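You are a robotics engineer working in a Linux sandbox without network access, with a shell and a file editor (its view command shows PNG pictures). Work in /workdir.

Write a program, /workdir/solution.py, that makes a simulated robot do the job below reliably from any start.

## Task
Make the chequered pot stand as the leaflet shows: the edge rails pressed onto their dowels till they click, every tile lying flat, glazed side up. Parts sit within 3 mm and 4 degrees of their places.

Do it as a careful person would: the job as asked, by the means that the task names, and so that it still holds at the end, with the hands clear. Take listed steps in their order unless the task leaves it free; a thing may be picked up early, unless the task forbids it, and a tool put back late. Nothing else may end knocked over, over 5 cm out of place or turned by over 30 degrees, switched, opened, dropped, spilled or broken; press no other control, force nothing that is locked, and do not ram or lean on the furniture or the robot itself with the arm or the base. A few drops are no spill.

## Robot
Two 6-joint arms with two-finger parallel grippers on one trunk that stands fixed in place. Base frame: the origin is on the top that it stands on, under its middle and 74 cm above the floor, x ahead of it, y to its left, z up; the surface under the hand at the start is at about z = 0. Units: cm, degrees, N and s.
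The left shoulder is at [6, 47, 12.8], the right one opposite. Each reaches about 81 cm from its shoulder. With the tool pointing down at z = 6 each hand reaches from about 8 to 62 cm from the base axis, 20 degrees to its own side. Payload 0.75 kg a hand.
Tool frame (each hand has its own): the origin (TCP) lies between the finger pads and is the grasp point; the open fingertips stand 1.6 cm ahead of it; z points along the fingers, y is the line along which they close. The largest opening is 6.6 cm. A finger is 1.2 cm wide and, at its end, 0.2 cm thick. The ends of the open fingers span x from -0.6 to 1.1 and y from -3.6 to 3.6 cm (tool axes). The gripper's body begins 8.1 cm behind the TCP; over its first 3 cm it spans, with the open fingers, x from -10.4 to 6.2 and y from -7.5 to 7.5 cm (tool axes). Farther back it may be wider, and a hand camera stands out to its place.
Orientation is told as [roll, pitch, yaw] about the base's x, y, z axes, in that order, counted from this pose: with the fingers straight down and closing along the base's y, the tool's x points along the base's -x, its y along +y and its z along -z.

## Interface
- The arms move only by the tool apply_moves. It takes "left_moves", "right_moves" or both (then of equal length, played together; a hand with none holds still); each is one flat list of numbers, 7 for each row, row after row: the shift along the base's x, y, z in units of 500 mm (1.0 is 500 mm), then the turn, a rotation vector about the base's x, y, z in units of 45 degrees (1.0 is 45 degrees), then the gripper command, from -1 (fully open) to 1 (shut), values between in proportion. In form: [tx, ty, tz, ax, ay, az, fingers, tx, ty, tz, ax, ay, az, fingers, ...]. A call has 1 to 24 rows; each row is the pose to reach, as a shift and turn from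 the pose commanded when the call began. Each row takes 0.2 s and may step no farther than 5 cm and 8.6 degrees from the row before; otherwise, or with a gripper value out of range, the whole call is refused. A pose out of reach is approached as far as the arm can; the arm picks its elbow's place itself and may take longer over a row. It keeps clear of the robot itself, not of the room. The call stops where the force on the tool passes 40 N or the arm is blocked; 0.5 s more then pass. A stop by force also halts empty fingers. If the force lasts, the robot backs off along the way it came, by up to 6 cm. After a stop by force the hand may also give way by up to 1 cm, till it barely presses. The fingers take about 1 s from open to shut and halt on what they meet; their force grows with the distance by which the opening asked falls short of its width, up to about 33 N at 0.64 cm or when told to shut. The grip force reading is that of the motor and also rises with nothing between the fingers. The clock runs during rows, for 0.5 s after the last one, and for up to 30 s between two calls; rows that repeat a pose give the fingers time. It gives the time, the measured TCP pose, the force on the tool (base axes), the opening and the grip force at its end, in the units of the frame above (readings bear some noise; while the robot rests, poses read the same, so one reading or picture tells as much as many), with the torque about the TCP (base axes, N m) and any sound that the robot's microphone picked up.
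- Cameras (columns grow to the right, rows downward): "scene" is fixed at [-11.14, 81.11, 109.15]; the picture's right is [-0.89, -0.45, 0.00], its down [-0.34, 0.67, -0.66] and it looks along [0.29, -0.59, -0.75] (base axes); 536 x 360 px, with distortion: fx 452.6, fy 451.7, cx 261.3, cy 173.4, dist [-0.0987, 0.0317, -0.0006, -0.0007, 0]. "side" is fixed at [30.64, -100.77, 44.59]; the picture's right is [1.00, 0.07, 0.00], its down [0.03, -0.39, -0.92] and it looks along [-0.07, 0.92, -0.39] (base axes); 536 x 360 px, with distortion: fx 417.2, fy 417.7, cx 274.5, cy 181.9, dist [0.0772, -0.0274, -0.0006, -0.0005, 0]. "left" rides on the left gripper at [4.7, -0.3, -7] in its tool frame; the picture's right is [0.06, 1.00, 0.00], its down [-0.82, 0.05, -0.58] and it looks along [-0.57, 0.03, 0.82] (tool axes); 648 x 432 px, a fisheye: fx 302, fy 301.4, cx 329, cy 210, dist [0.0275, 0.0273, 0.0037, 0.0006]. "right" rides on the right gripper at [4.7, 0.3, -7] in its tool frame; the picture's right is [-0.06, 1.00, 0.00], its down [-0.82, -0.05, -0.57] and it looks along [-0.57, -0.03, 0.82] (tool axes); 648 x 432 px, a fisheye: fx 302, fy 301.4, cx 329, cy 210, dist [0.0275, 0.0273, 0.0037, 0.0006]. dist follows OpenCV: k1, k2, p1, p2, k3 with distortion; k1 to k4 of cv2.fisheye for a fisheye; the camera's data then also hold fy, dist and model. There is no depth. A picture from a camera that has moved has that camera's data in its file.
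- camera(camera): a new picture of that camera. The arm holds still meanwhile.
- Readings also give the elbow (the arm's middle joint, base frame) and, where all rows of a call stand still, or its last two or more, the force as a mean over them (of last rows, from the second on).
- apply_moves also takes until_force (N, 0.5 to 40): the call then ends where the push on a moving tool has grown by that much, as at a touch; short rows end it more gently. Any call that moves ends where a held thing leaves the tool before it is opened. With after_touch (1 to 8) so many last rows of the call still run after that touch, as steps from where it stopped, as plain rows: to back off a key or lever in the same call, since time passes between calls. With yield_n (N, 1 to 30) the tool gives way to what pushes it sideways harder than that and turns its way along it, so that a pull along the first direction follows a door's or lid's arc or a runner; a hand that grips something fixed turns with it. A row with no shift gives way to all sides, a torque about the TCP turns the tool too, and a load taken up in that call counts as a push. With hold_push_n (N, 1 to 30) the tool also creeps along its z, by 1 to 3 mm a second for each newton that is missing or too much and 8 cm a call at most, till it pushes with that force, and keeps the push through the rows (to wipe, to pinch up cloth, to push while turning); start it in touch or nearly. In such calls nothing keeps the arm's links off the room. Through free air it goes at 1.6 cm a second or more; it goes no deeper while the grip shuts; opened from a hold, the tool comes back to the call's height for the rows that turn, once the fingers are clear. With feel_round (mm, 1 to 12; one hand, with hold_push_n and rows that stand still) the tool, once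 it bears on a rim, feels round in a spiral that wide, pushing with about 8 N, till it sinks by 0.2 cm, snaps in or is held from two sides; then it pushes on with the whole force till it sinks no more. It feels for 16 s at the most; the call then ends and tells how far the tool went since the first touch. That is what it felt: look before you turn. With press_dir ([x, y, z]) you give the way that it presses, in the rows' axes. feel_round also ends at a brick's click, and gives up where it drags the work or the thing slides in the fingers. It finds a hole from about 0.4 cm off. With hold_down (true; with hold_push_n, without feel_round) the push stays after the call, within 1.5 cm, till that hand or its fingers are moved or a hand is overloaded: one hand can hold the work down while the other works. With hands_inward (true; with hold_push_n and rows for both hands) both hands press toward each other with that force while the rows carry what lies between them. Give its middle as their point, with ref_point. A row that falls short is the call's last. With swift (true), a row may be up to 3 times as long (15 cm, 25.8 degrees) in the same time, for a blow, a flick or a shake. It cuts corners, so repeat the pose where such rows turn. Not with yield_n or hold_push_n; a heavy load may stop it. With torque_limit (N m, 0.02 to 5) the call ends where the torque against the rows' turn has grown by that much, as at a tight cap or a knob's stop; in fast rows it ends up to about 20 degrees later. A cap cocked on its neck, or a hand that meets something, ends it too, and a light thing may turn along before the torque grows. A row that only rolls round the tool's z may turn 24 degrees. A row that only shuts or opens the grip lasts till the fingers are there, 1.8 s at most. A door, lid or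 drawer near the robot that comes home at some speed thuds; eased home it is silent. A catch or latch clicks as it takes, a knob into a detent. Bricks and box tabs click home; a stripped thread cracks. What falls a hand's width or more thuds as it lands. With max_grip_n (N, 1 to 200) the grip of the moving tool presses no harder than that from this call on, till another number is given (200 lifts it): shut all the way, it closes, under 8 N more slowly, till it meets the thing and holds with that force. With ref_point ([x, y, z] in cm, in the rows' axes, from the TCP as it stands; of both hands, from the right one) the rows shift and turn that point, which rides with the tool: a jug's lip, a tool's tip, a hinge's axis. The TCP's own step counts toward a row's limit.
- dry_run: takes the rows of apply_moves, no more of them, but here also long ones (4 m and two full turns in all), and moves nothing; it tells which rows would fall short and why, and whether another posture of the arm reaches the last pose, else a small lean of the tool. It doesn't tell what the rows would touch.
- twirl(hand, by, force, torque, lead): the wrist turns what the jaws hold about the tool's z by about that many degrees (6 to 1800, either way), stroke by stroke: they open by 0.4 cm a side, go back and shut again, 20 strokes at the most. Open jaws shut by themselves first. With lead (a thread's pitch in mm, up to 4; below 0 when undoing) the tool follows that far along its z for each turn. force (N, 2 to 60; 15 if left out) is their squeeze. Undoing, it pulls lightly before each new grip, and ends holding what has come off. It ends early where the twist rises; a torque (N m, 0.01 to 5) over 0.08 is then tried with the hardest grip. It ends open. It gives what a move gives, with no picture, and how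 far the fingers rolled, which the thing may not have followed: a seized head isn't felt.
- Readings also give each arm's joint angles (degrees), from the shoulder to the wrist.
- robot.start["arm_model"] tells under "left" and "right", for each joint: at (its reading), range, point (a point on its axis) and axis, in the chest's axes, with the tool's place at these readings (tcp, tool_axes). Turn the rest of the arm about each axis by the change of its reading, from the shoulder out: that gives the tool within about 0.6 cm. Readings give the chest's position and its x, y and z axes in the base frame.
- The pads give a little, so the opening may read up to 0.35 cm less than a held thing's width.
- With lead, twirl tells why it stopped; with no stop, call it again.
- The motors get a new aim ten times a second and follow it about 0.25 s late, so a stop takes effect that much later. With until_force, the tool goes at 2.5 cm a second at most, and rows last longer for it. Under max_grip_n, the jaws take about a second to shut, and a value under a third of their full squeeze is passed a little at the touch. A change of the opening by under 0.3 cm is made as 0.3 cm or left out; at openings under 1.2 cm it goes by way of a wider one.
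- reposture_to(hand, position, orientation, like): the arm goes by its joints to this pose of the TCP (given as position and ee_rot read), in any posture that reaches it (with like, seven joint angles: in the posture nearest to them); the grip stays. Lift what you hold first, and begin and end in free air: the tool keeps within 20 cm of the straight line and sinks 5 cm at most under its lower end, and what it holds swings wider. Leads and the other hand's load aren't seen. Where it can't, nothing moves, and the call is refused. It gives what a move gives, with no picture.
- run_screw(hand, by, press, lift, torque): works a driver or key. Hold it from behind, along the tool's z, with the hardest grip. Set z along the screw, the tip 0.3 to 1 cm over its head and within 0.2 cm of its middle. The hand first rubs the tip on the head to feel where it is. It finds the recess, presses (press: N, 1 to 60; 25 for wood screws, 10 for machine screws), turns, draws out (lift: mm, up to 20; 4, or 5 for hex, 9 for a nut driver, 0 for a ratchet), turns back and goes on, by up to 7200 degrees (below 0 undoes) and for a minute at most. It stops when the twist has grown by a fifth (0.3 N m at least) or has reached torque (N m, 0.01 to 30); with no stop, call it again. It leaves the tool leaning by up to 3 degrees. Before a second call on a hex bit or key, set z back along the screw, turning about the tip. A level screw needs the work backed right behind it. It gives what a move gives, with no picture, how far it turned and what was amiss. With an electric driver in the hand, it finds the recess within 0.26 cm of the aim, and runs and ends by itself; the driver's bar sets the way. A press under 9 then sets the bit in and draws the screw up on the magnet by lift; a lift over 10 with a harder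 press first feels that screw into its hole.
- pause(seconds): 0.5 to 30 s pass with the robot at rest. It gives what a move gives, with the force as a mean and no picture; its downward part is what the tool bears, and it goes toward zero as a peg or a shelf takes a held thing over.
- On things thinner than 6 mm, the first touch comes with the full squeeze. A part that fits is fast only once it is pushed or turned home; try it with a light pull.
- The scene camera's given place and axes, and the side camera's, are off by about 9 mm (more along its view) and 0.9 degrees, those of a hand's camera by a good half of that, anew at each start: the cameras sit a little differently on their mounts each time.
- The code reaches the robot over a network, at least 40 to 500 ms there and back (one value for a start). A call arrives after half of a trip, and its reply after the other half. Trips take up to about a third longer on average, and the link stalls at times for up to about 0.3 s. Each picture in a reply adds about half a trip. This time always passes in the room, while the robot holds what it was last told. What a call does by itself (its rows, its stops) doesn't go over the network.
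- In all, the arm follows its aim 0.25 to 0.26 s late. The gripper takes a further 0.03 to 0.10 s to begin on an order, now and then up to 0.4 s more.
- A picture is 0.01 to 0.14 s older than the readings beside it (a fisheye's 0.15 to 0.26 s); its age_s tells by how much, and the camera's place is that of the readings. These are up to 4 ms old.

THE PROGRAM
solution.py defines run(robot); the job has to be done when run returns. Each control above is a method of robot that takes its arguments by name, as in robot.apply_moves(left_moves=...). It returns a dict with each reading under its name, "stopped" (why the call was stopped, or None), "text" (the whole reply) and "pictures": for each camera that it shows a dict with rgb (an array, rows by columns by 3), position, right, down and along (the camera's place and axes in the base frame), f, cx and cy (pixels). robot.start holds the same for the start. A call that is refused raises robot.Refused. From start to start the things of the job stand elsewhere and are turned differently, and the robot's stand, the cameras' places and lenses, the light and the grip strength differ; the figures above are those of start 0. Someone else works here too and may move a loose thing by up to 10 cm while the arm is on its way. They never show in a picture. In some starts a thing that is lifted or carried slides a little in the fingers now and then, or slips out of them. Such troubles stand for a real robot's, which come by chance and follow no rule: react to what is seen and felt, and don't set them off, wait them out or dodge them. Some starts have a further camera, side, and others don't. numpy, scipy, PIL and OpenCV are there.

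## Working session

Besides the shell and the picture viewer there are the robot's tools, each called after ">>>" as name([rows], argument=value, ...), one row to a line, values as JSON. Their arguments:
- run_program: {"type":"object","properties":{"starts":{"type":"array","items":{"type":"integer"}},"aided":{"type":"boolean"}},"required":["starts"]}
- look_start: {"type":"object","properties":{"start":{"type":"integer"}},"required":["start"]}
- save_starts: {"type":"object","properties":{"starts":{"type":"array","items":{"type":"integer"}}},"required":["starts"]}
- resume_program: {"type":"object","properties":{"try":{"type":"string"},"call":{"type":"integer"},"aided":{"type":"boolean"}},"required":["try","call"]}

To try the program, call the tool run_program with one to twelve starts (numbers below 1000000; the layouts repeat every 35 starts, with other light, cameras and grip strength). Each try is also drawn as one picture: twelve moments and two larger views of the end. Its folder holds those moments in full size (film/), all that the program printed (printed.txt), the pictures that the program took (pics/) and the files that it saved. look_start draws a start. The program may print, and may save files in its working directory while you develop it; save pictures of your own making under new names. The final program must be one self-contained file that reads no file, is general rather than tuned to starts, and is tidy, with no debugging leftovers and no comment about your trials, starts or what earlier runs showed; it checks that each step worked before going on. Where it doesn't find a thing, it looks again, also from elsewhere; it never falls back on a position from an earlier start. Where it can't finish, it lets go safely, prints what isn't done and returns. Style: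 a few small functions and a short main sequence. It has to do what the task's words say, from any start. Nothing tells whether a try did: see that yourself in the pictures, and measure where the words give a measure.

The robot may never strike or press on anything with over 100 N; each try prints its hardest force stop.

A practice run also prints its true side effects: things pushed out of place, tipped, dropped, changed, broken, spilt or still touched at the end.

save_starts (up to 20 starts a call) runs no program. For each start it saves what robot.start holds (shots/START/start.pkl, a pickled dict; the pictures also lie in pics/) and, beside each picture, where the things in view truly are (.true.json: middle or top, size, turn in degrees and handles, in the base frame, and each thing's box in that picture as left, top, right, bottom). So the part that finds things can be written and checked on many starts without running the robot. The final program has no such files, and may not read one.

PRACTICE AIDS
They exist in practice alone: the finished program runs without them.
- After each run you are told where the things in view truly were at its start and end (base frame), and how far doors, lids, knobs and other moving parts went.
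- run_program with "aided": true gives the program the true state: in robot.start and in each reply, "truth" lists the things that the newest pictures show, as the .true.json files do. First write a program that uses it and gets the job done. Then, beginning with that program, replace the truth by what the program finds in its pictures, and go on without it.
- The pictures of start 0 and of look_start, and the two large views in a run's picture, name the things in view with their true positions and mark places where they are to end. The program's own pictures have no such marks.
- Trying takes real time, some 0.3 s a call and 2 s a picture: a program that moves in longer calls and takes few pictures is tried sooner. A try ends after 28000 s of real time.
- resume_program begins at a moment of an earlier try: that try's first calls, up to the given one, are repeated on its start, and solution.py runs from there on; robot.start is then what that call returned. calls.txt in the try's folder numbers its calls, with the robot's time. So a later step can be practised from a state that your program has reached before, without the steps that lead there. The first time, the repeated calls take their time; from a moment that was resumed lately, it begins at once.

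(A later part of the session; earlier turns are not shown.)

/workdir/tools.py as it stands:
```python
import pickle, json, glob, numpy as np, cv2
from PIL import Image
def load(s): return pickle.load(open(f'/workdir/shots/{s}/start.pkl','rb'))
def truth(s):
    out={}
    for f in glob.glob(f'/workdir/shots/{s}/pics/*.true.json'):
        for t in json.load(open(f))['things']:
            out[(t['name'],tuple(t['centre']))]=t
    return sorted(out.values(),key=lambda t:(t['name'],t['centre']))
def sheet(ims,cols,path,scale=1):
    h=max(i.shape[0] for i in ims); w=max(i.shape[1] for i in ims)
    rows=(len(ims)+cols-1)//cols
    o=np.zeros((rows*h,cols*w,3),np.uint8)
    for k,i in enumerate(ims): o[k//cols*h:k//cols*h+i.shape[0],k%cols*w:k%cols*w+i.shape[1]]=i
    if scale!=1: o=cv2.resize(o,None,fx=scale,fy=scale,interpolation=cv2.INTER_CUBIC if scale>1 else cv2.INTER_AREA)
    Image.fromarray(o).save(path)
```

View /workdir/v/scenes.png

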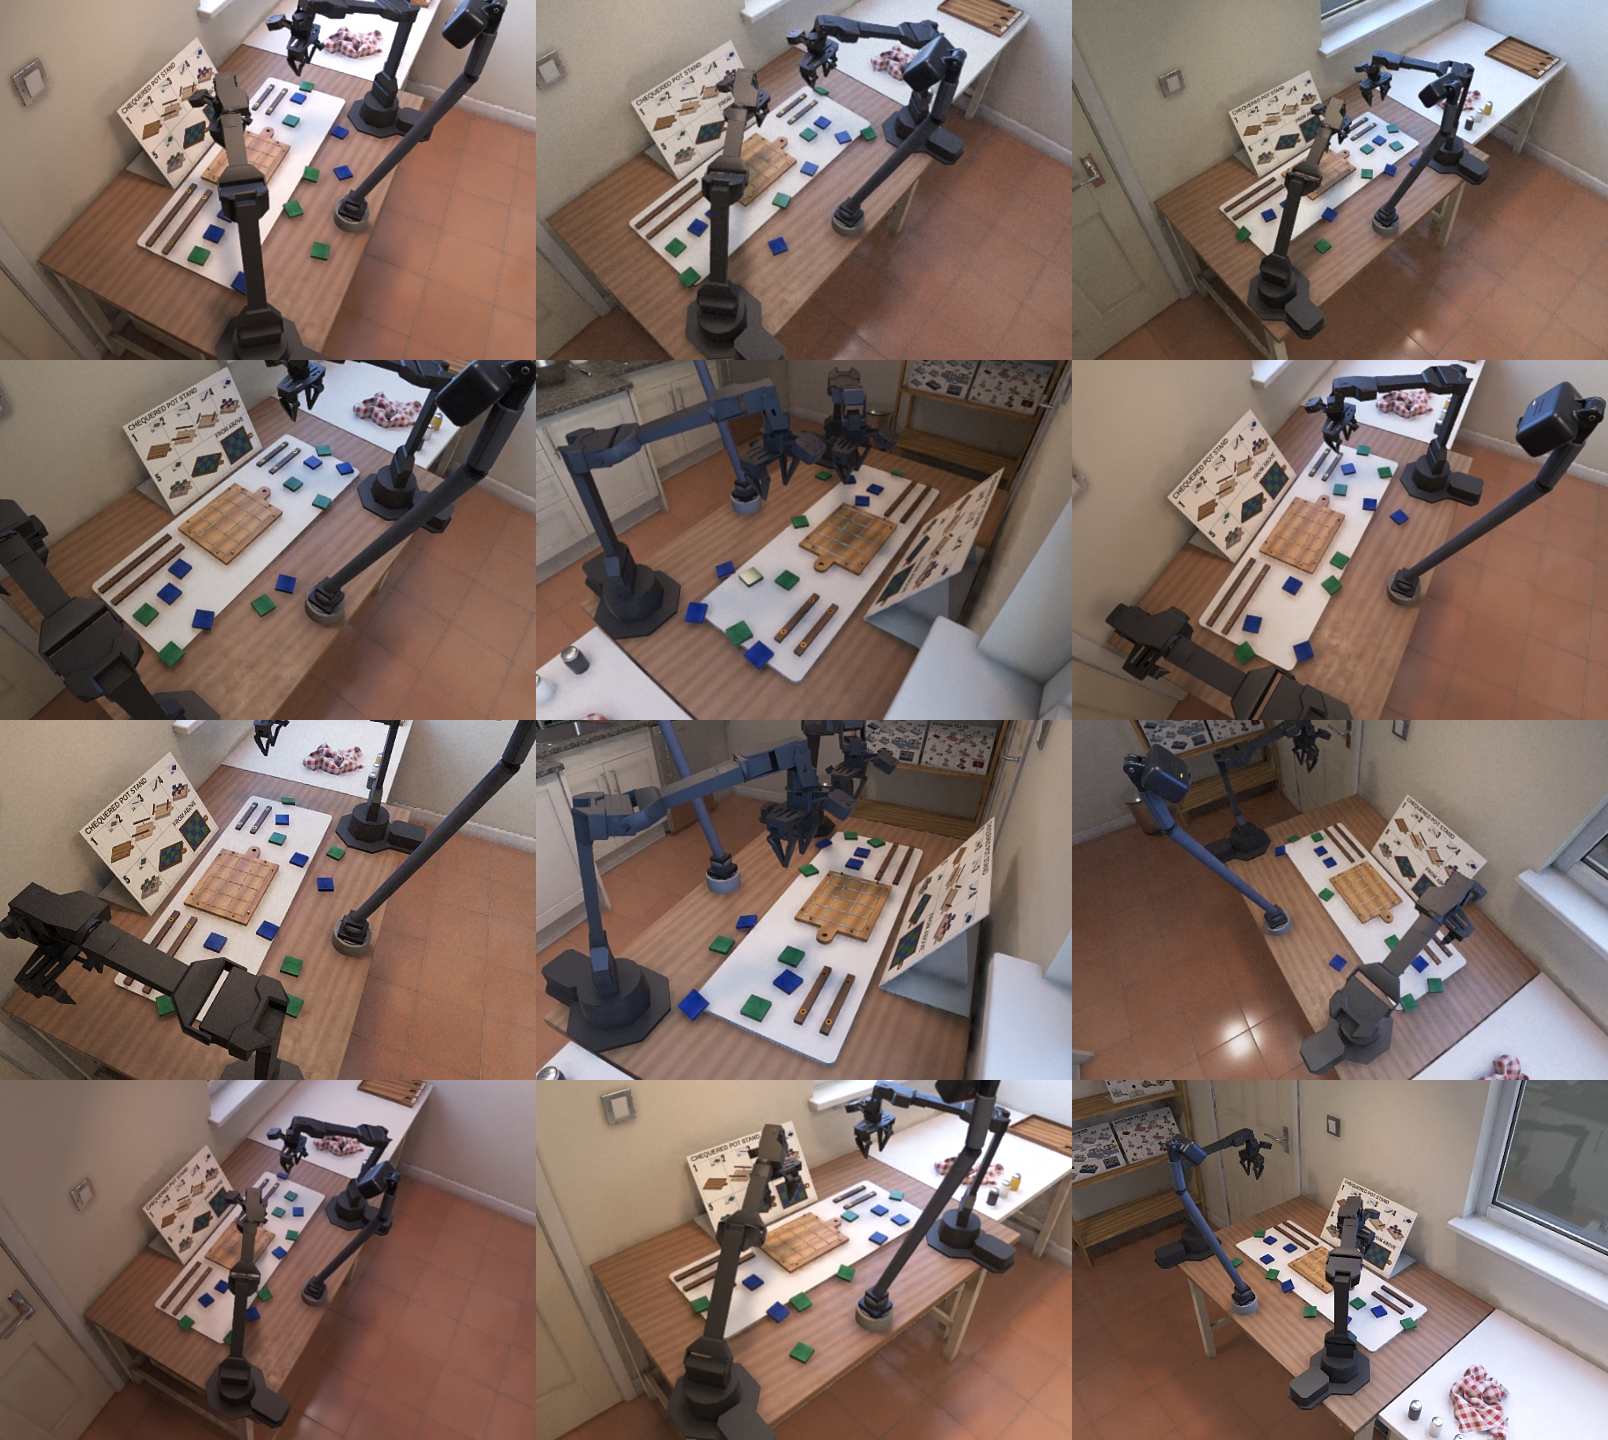

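View /workdir/v/s0.png

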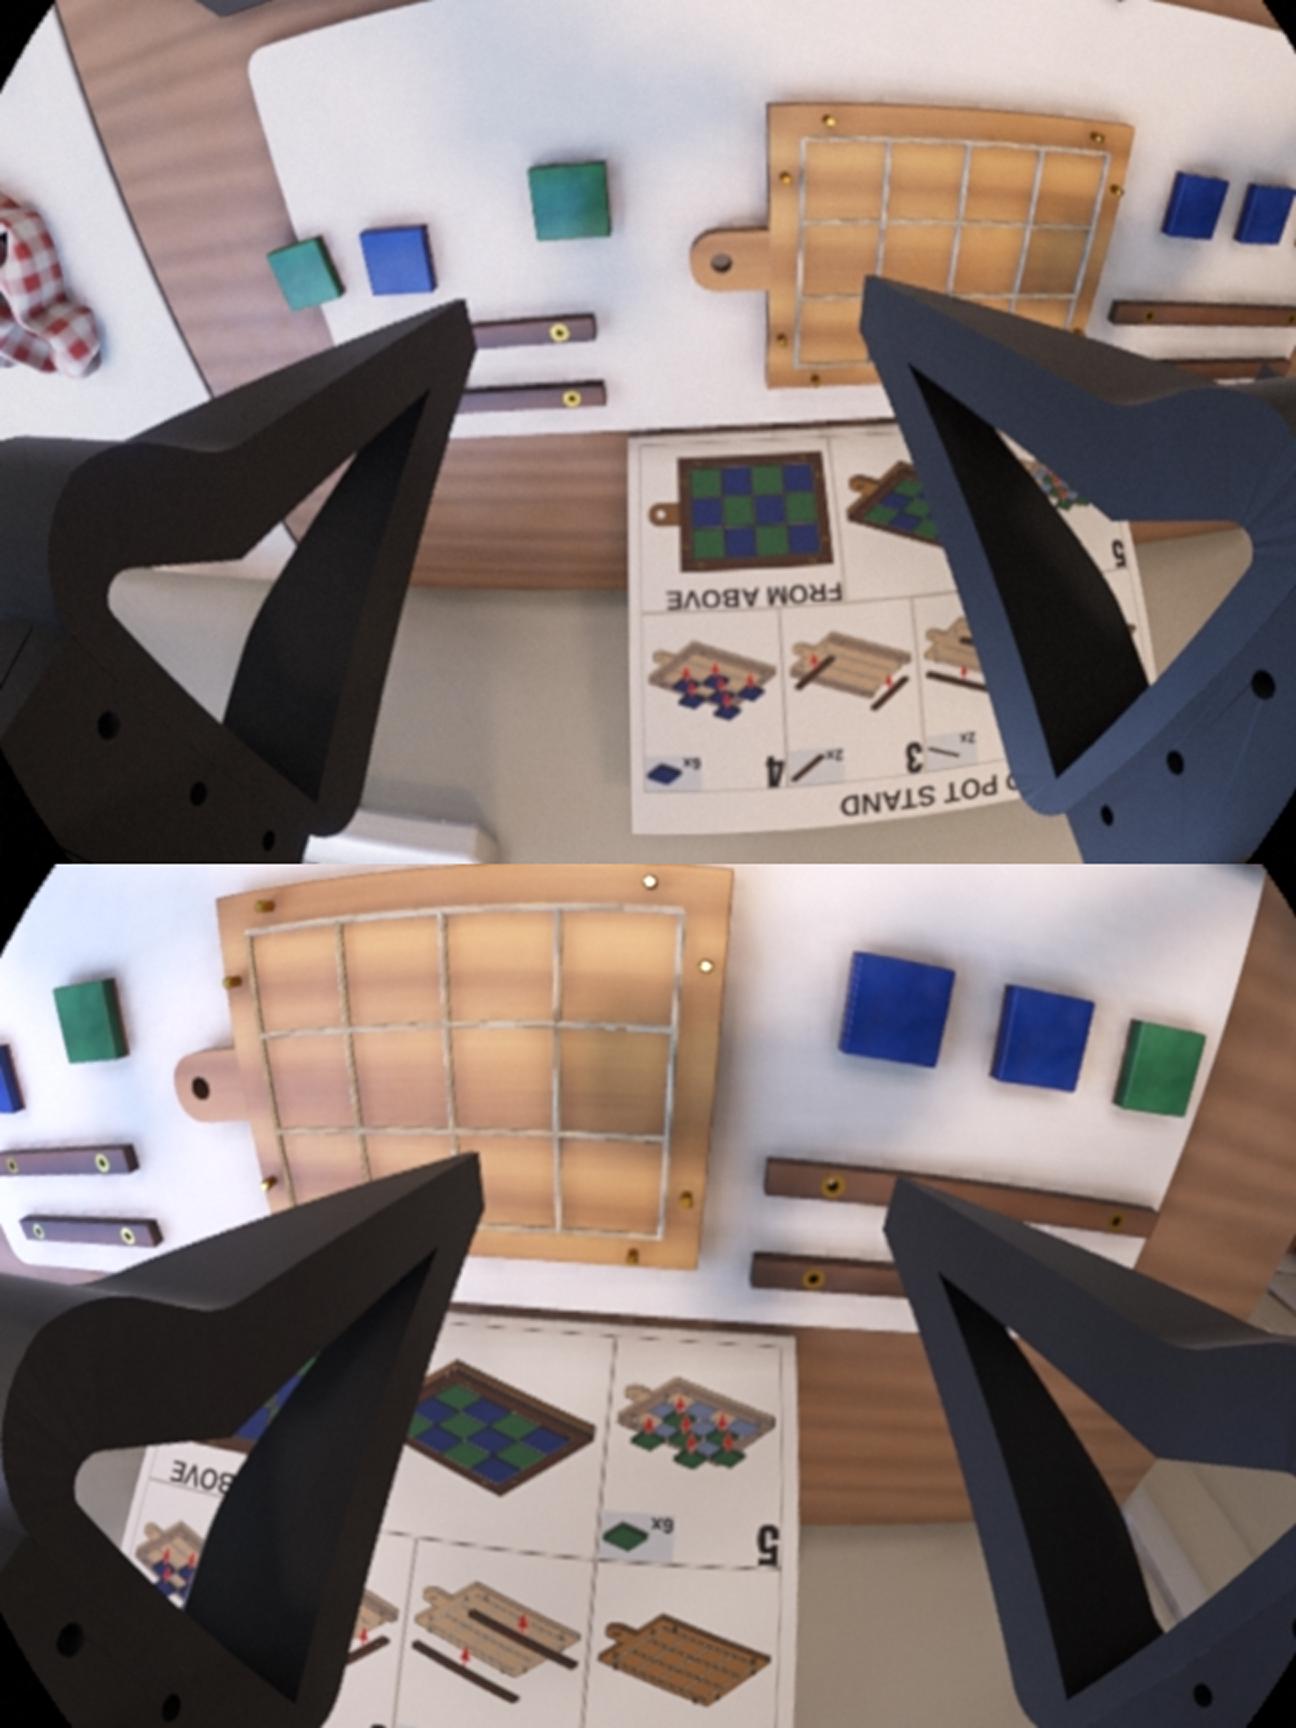

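>>> save_starts(starts=[20,21,22,23,24,25,26,27,28,29,30,31,32,33,34,35,36,37,70,71])

```text
shots/20: start.pkl, pics/000_scene.true.json, pics/000_right.true.json, pics/000_left.true.json, pics/000_side.true.json
shots/21: start.pkl, pics/000_scene.true.json, pics/000_right.true.json, pics/000_left.true.json, pics/000_side.true.json
shots/22: start.pkl, pics/000_scene.true.json, pics/000_right.true.json, pics/000_left.true.json, pics/000_side.true.json
shots/23: start.pkl, pics/000_scene.true.json, pics/000_right.true.json, pics/000_left.true.json, pics/000_side.true.json
shots/24: start.pkl, pics/000_scene.true.json, pics/000_right.true.json, pics/000_left.true.json, pics/000_side.true.json
shots/25: start.pkl, pics/000_scene.true.json, pics/000_right.true.json, pics/000_left.true.json, pics/000_side.true.json
shots/26: start.pkl, pics/000_scene.true.json, pics/000_right.true.json, pics/000_left.true.json, pics/000_side.true.json
shots/27: start.pkl, pics/000_scene.true.json, pics/000_right.true.json, pics/000_left.true.json, pics/000_side.true.json
shots/28: start.pkl, pics/000_scene.true.json, pics/000_right.true.json, pics/000_left.true.json, pics/000_side.true.json
shots/29: start.pkl, pics/000_scene.true.json, pics/000_right.true.json, pics/000_left.true.json, pics/000_side.true.json
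shots/30: start.pkl, pics/000_scene.true.json, pics/000_right.true.json, pics/000_left.true.json, pics/000_side.true.json
shots/31: start.pkl, pics/000_scene.true.json, pics/000_right.true.json, pics/000_left.true.json, pics/000_side.true.json
shots/32: start.pkl, pics/000_scene.true.json, pics/000_right.true.json, pics/000_left.true.json, pics/000_side.true.json
shots/33: start.pkl, pics/000_scene.true.json, pics/000_right.true.json, pics/000_left.true.json, pics/000_side.true.json
shots/34: start.pkl, pics/000_scene.true.json, pics/000_right.true.json, pics/000_left.true.json, pics/000_side.true.json
shots/35: start.pkl, pics/000_scene.true.json, pics/000_right.true.json, pics/000_left.true.json, pics/000_side.true.json
shots/36: start.pkl, pics/000_scene.true.json, pics/000_right.true.json, pics/000_left.true.json, pics/000_side.true.json
shots/37: start.pkl, pics/000_scene.true.json, pics/000_right.true.json, pics/000_left.true.json, pics/000_side.true.json
shots/70: start.pkl, pics/000_scene.true.json, pics/000_right.true.json, pics/000_left.true.json, pics/000_side.true.json
shots/71: start.pkl, pics/000_scene.true.json, pics/000_right.true.json, pics/000_left.true.json, pics/000_side.true.json
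```

>>> look_start(start=3)

```text
time: 0.0
left_position: [39.7, 46.95, 30.35]
left_ee_rot: [0.1, 0.6, 0.1]
left_force: [0.1, -0.2, -0.3]
left_torque: [-0.01, -0.01, 0.05]
left_opening: 6.59
left_gripper_force: 0.0
left_joint angles: [0.1, -2.1, 0.0, 78.0, -0.1, 104.8, 0.2]
left_elbow: [10.8, 47.01, 42.99]
right_position: [31.0, -28.15, 30.88]
right_ee_rot: [-0.3, 0.3, 0.2]
right_force: [-0.3, -1.1, -0.2]
right_torque: [0.01, 0.0, 0.03]
right_opening: 6.59
right_gripper_force: 0.0
right_joint angles: [37.0, -6.6, 0.0, 82.0, 0.0, 105.1, 36.9]
right_elbow: [8.0, -45.5, 43.3]
chest position: [0.0, 0.01, 12.8]
chest axes: [[1.0, 0.0004, 0.0], [-0.0004, 1.0, 0.0], [0.0, 0.0, 1.0]]
pictures: runs/003_start3/pics/000_scene.png, runs/003_start3/pics/000_right.png, runs/003_start3/pics/000_left.png, runs/003_start3/pics/000_side.png
```

View /workdir/runs/003_start3/pics/000_scene.png

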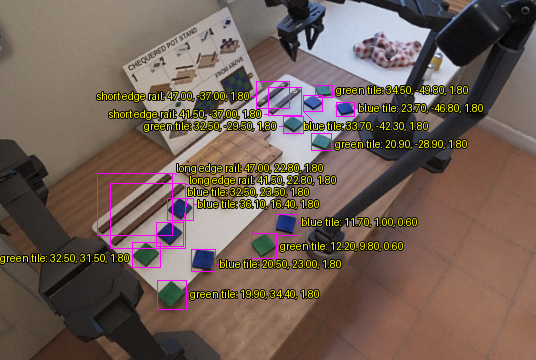

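```bash
cd /workdir; python3 -c "
from tools import *
S=list(range(38))+[70,71]
for s in S:
    st=load(s); T=truth(s)
    print(s, list(st['pictures']), st['left_position'], st['right_position'], len(T), [ (t['centre'][:2],t['yaw']) for t in T if 'rail' in t['name']], sorted(t['tilt'] for t in T if t['tilt']), set(t['name'] for t in T if 'rail' not in t['name'] and 'tile' not in t['name']) or '')
sheet([np.rot90(load(s)['pictures']['right']['rgb'],2)[:260,:400] for s in range(20)],4,'v/r1.png')
sheet([np.rot90(load(s)['pictures']['right']['rgb'],2)[:260,:400] for s in S[20:]],4,'v/r2.png')
"
```

```text
0 ['scene', 'right', 'left', 'side'] [34.93, 6.05, 22.64] [27.08, -22.87, 31.07] 16 [([41.5, 22.8], -90.0), ([47.0, 22.8], -90.0), ([41.5, -37.0], 0.0), ([47.0, -37.0], 0.0)] [12, 14, 23] 
1 ['scene', 'right', 'left', 'side'] [35.04, 5.52, 22.6] [29.35, -19.86, 29.23] 16 [([41.5, 32.8], -90.0), ([47.0, 32.8], -90.0), ([41.5, -27.0], 0.0), ([47.0, -27.0], 0.0)] [14, 24] 
2 ['scene', 'right', 'left', 'side'] [29.02, 0.7, 22.57] [35.73, -31.55, 22.89] 16 [([41.5, 27.8], -90.0), ([47.0, 27.8], -90.0), ([41.5, -32.0], 0.0), ([47.0, -32.0], 0.0)] [15, 17, 26] 
3 ['scene', 'right', 'left', 'side'] [39.7, 46.95, 30.35] [31.0, -28.15, 30.88] 16 [([41.5, 22.8], -90.0), ([47.0, 22.8], -90.0), ([41.5, -37.0], 0.0), ([47.0, -37.0], 0.0)] [] 
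4 ['scene', 'right', 'left', 'side'] [34.85, 6.34, 22.59] [29.92, -18.97, 29.04] 16 [([41.5, 32.8], -90.0), ([47.0, 32.8], -90.0), ([41.5, -27.0], 0.0), ([47.0, -27.0], 0.0)] [12, 19, 20] 
5 ['scene', 'right', 'left', 'side'] [39.63, 46.97, 22.36] [34.23, -28.93, 22.83] 16 [([41.5, 22.8], -90.0), ([47.0, 22.8], -90.0), ([41.5, -37.0], 0.0), ([47.0, -37.0], 0.0)] [17, 20] 
6 ['scene', 'right', 'left', 'side'] [39.68, 46.97, 27.9] [40.49, -39.84, 28.36] 16 [([41.5, 22.8], -90.0), ([47.0, 22.8], -90.0), ([41.5, -37.0], 0.0), ([47.0, -37.0], 0.0)] [16] 
7 ['scene', 'right', 'left', 'side'] [33.2, 12.53, 27.34] [31.56, -16.13, 27.45] 16 [([41.5, 32.8], -90.0), ([47.0, 32.8], -90.0), ([41.5, -27.0], 0.0), ([47.0, -27.0], 0.0)] [12, 19, 23] 
8 ['scene', 'right', 'left', 'side'] [39.68, 46.99, 29.87] [31.47, -40.69, 30.35] 16 [([41.5, 22.8], -90.0), ([47.0, 22.8], -90.0), ([41.5, -37.0], 0.0), ([47.0, -37.0], 0.0)] [14, 19] 
9 ['scene', 'right', 'left', 'side'] [29.01, -0.22, 22.6] [28.18, -30.96, 31.03] 16 [([41.5, 22.8], -90.0), ([47.0, 22.8], -90.0), ([41.5, -37.0], 0.0), ([47.0, -37.0], 0.0)] [12, 13, 17, 25] 
10 ['scene', 'right', 'left', 'side'] [35.26, 3.48, 22.62] [33.12, -31.35, 27.13] 16 [([41.5, 22.8], -90.0), ([47.0, 22.8], -90.0), ([41.5, -37.0], 0.0), ([47.0, -37.0], 0.0)] [14, 15, 17] 
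11 ['scene', 'right', 'left', 'side'] [39.61, 47.05, 25.8] [31.53, -27.39, 26.42] 16 [([41.5, 22.8], -90.0), ([47.0, 22.8], -90.0), ([41.5, -37.0], 0.0), ([47.0, -37.0], 0.0)] [11, 22, 23] 
12 ['scene', 'right', 'left', 'side'] [34.02, 9.87, 22.63] [30.04, -18.7, 29.36] 16 [([41.5, 32.8], -90.0), ([47.0, 32.8], -90.0), ([41.5, -27.0], 0.0), ([47.0, -27.0], 0.0)] [] 
13 ['scene', 'right', 'left', 'side'] [34.39, 8.59, 22.64] [35.44, -22.23, 22.84] 16 [([41.5, 32.8], -90.0), ([47.0, 32.8], -90.0), ([41.5, -27.0], 0.0), ([47.0, -27.0], 0.0)] [13, 19, 20] 
14 ['scene', 'right', 'left', 'side'] [32.79, 13.39, 22.79] [31.63, -15.94, 26.53] 16 [([41.5, 32.8], -90.0), ([47.0, 32.8], -90.0), ([41.5, -27.0], 0.0), ([47.0, -27.0], 0.0)] [17, 20, 20] 
15 ['scene', 'right', 'left', 'side'] [29.03, 0.82, 22.58] [33.36, -25.25, 27.86] 16 [([41.5, 22.8], -90.0), ([47.0, 22.8], -90.0), ([41.5, -37.0], 0.0), ([47.0, -37.0], 0.0)] [19, 20] 
16 ['scene', 'right', 'left', 'side'] [39.65, 46.95, 25.58] [33.71, -24.85, 25.75] 16 [([41.5, 22.8], -90.0), ([47.0, 22.8], -90.0), ([41.5, -37.0], 0.0), ([47.0, -37.0], 0.0)] [16, 16, 18, 24] 
17 ['scene', 'right', 'left', 'side'] [28.97, 1.36, 22.58] [34.72, -23.38, 22.83] 16 [([41.5, 27.8], -90.0), ([47.0, 27.8], -90.0), ([41.5, -32.0], 0.0), ([47.0, -32.0], 0.0)] [13, 13, 14, 21] 
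18 ['scene', 'right', 'left', 'side'] [34.62, 7.69, 25.5] [34.31, -24.0, 22.88] 16 [([41.5, 32.8], -90.0), ([47.0, 32.8], -90.0), ([41.5, -27.0], 0.0), ([47.0, -27.0], 0.0)] [17, 21] 
19 ['scene', 'right', 'left', 'side'] [34.92, 6.03, 22.63] [30.34, -18.25, 28.64] 16 [([41.5, 32.8], -90.0), ([47.0, 32.8], -90.0), ([41.5, -27.0], 0.0), ([47.0, -27.0], 0.0)] [21, 22, 23] 
20 ['scene', 'right', 'left', 'side'] [34.32, 8.87, 22.68] [33.0, -25.77, 25.79] 16 [([41.5, 32.8], -90.0), ([47.0, 32.8], -90.0), ([41.5, -27.0], 0.0), ([47.0, -27.0], 0.0)] [13, 15, 15] 
21 ['scene', 'right', 'left', 'side'] [33.98, 9.96, 22.73] [35.28, -22.51, 22.91] 16 [([41.5, 32.8], -90.0), ([47.0, 32.8], -90.0), ([41.5, -27.0], 0.0), ([47.0, -27.0], 0.0)] [20, 23] 
22 ['scene', 'right', 'left', 'side'] [33.55, 11.47, 22.73] [35.78, -21.75, 22.86] 16 [([41.5, 32.8], -90.0), ([47.0, 32.8], -90.0), ([41.5, -27.0], 0.0), ([47.0, -27.0], 0.0)] [15, 16, 18, 19, 19, 19] 
23 ['scene', 'right', 'left', 'side'] [35.22, 4.12, 22.62] [32.1, -31.78, 29.04] 16 [([41.5, 27.8], -90.0), ([47.0, 27.8], -90.0), ([41.5, -32.0], 0.0), ([47.0, -32.0], 0.0)] [19, 25] 
24 ['scene', 'right', 'left', 'side'] [28.94, 2.33, 22.57] [27.61, -22.23, 32.27] 16 [([41.5, 27.8], -90.0), ([47.0, 27.8], -90.0), ([41.5, -32.0], 0.0), ([47.0, -32.0], 0.0)] [12, 26] 
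25 ['scene', 'right', 'left', 'side'] [27.98, 7.78, 28.04] [32.48, -14.26, 27.39] 16 [([41.5, 32.8], -90.0), ([47.0, 32.8], -90.0), ([41.5, -27.0], 0.0), ([47.0, -27.0], 0.0)] [15] 
26 ['scene', 'right', 'left', 'side'] [39.69, 47.04, 27.0] [34.35, -40.49, 27.54] 16 [([41.5, 22.8], -90.0), ([47.0, 22.8], -90.0), ([41.5, -37.0], 0.0), ([47.0, -37.0], 0.0)] [16, 21, 22, 23] 
27 ['scene', 'right', 'left', 'side'] [34.85, 6.41, 22.65] [31.14, -17.02, 27.72] 16 [([41.5, 32.8], -90.0), ([47.0, 32.8], -90.0), ([41.5, -27.0], 0.0), ([47.0, -27.0], 0.0)] [13, 18, 20, 20, 21] 
28 ['scene', 'right', 'left', 'side'] [39.65, 47.07, 29.72] [36.84, -43.1, 30.17] 16 [([41.5, 22.8], -90.0), ([47.0, 22.8], -90.0), ([41.5, -37.0], 0.0), ([47.0, -37.0], 0.0)] [14, 19] 
29 ['scene', 'right', 'left', 'side'] [39.68, 46.98, 30.13] [37.43, -41.68, 30.61] 16 [([41.5, 22.8], -90.0), ([47.0, 22.8], -90.0), ([41.5, -37.0], 0.0), ([47.0, -37.0], 0.0)] [11, 18, 22, 26] 
30 ['scene', 'right', 'left', 'side'] [29.01, 0.71, 22.59] [30.48, -28.63, 32.56] 16 [([41.5, 22.8], -90.0), ([47.0, 22.8], -90.0), ([41.5, -37.0], 0.0), ([47.0, -37.0], 0.0)] [18, 19] 
31 ['scene', 'right', 'left', 'side'] [34.48, 8.09, 22.67] [36.18, -20.89, 22.82] 16 [([41.5, 32.8], -90.0), ([47.0, 32.8], -90.0), ([41.5, -27.0], 0.0), ([47.0, -27.0], 0.0)] [17, 19, 21] 
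32 ['scene', 'right', 'left', 'side'] [39.54, 46.99, 20.47] [30.65, -28.53, 34.03] 16 [([41.5, 22.8], -90.0), ([47.0, 22.8], -90.0), ([41.5, -37.0], 0.0), ([47.0, -37.0], 0.0)] [16, 21, 23, 25] 
33 ['scene', 'right', 'left', 'side'] [32.95, 12.98, 22.67] [34.39, -23.81, 26.46] 16 [([41.5, 37.8], -90.0), ([47.0, 37.8], -90.0), ([41.5, -22.0], 0.0), ([47.0, -22.0], 0.0)] [15, 17, 19, 21] 
34 ['scene', 'right', 'left', 'side'] [33.06, 12.83, 22.73] [33.82, -10.53, 24.7] 16 [([41.5, 32.8], -90.0), ([47.0, 32.8], -90.0), ([41.5, -27.0], 0.0), ([47.0, -27.0], 0.0)] [15] 
35 ['scene', 'right', 'left', 'side'] [34.78, 6.94, 22.63] [42.51, -39.09, 25.58] 16 [([41.5, 22.8], -90.0), ([47.0, 22.8], -90.0), ([41.5, -37.0], 0.0), ([47.0, -37.0], 0.0)] [12, 14, 23] 
36 ['scene', 'right', 'left', 'side'] [34.9, 6.24, 22.61] [35.86, -30.6, 27.02] 16 [([41.5, 32.8], -90.0), ([47.0, 32.8], -90.0), ([41.5, -27.0], 0.0), ([47.0, -27.0], 0.0)] [14, 24] 
37 ['scene', 'right', 'left', 'side'] [29.04, 0.27, 22.59] [36.43, -39.89, 27.2] 16 [([41.5, 27.8], -90.0), ([47.0, 27.8], -90.0), ([41.5, -32.0], 0.0), ([47.0, -32.0], 0.0)] [15, 17, 26] 
70 ['scene', 'right', 'left', 'side'] [28.4, 6.08, 27.36] [38.67, -35.81, 26.45] 16 [([41.5, 22.8], -90.0), ([47.0, 22.8], -90.0), ([41.5, -37.0], 0.0), ([47.0, -37.0], 0.0)] [12, 14, 23] 
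71 ['scene', 'right', 'left', 'side'] [34.49, 8.22, 22.64] [40.17, -31.94, 22.84] 16 [([41.5, 32.8], -90.0), ([47.0, 32.8], -90.0), ([41.5, -27.0], 0.0), ([47.0, -27.0], 0.0)] [14, 24] 
```

View /workdir/v/r1.png

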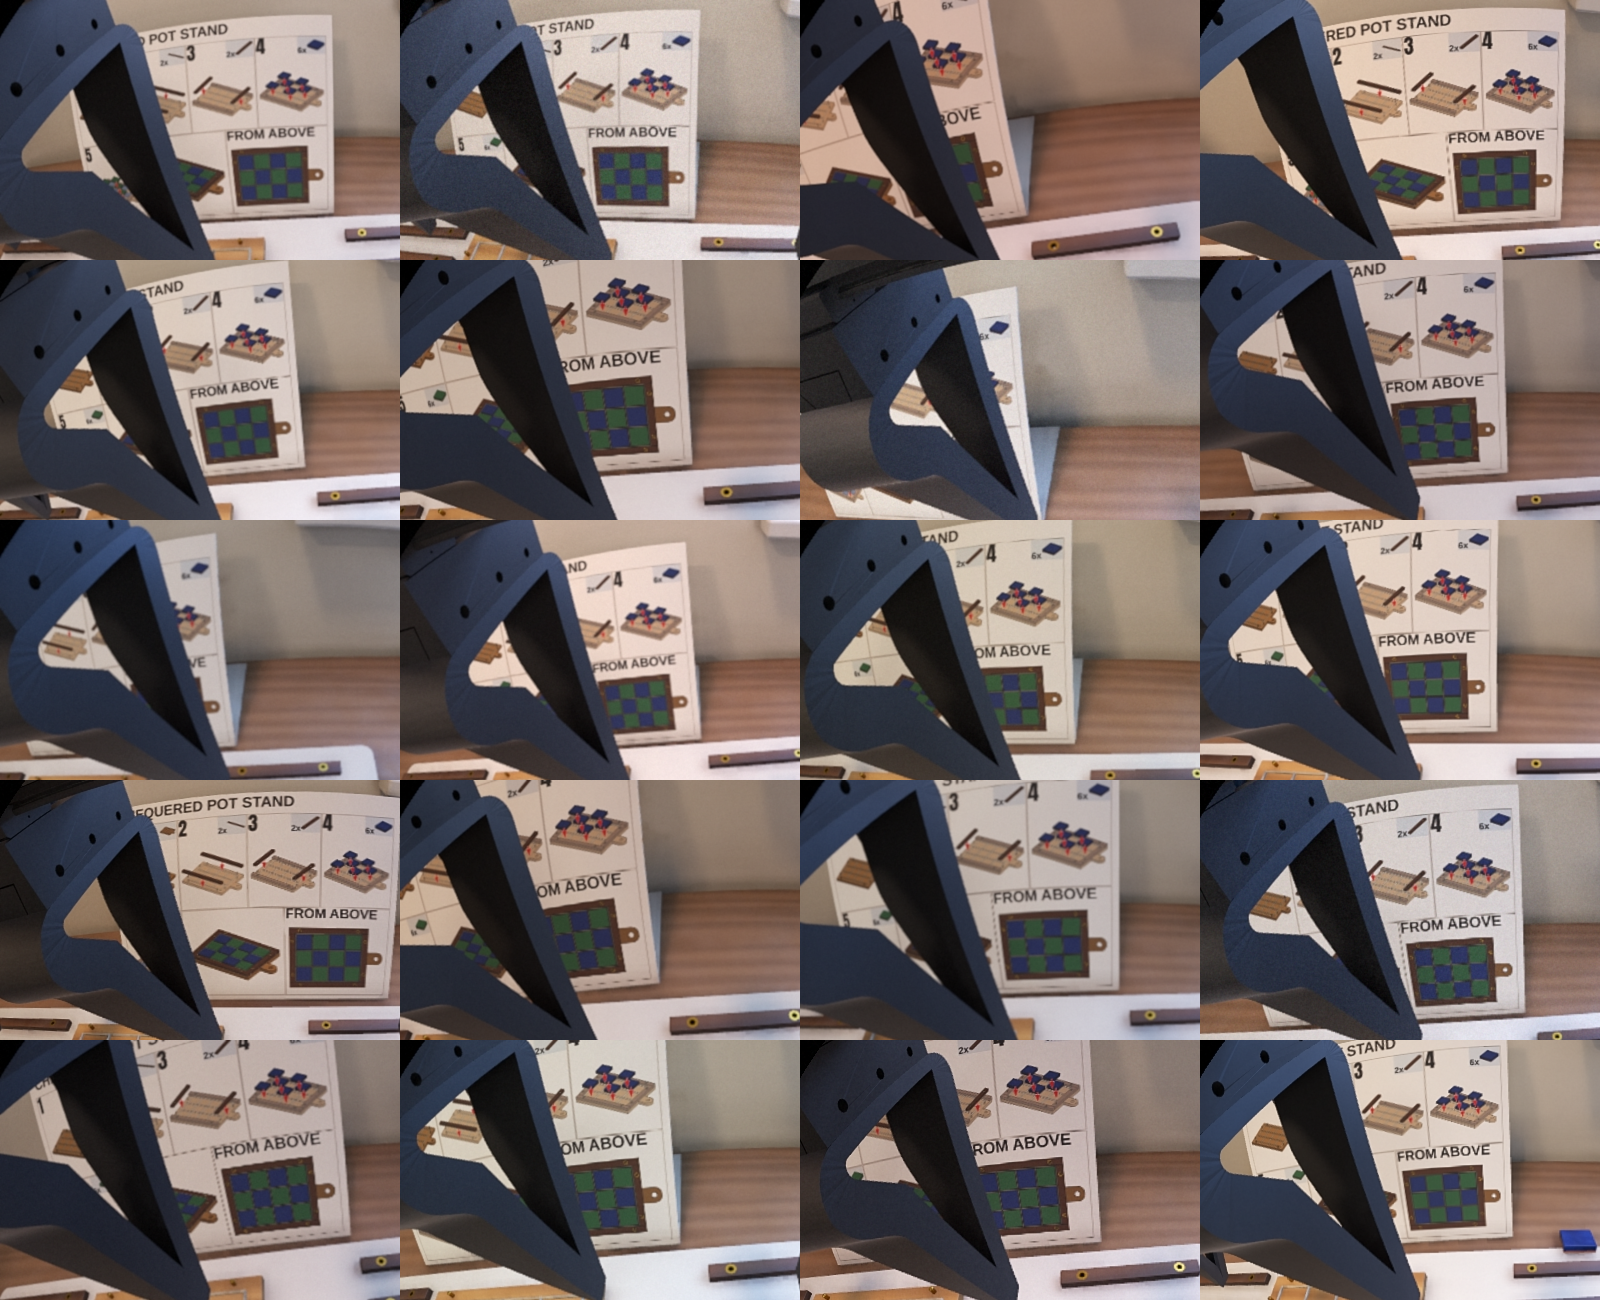

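```bash
cd /workdir; python3 -c "
from tools import *
ims=[]
for s in range(35):
    T=truth(s)
    im=np.full((260,480,3),255,np.uint8); k=4
    P=lambda x,y:(int(240-y*k),int(240-x*k))
    off=[t for t in T if 'long' in t['name']][0]['centre'][1]-27.8
    for yy in (47,-47): cv2.circle(im,P(6,yy),int(9*k),(120,120,120),1)
    cv2.circle(im,P(0,0),int(4*k),(120,120,120),1)
    cv2.rectangle(im,P(18,off+41),P(50,off-50),(200,200,200),1)
    for t in T:
        c=np.array(t['centre'][:2]); a=np.radians(t['yaw']); R=np.array([[np.cos(a),-np.sin(a)],[np.sin(a),np.cos(a)]])
        pts=[c+R@np.array([u*t['size'][0]/2,v*t['size'][1]/2]) for u,v in ((1,1),(1,-1),(-1,-1),(-1,1))]
        col=(0,0,220) if 'blue' in t['name'] else (0,150,0) if 'green' in t['name'] else (100,60,20)
        cv2.fillPoly(im,[np.array([P(*p) for p in pts])],col)
        if t['tilt']: cv2.putText(im,str(t['tilt']),(P(*c)[0]-9,P(*c)[1]+4),0,0.4,(255,255,0),1)
    cv2.putText(im,str(s),(3,15),0,0.5,(0,0,0),1); cv2.rectangle(im,(0,0),(479,259),(0,0,0),1)
    ims.append(im)
sheet(ims[:18],3,'v/lay1.png'); sheet(ims[18:],3,'v/lay2.png')
"
```

```text
(no output)
```

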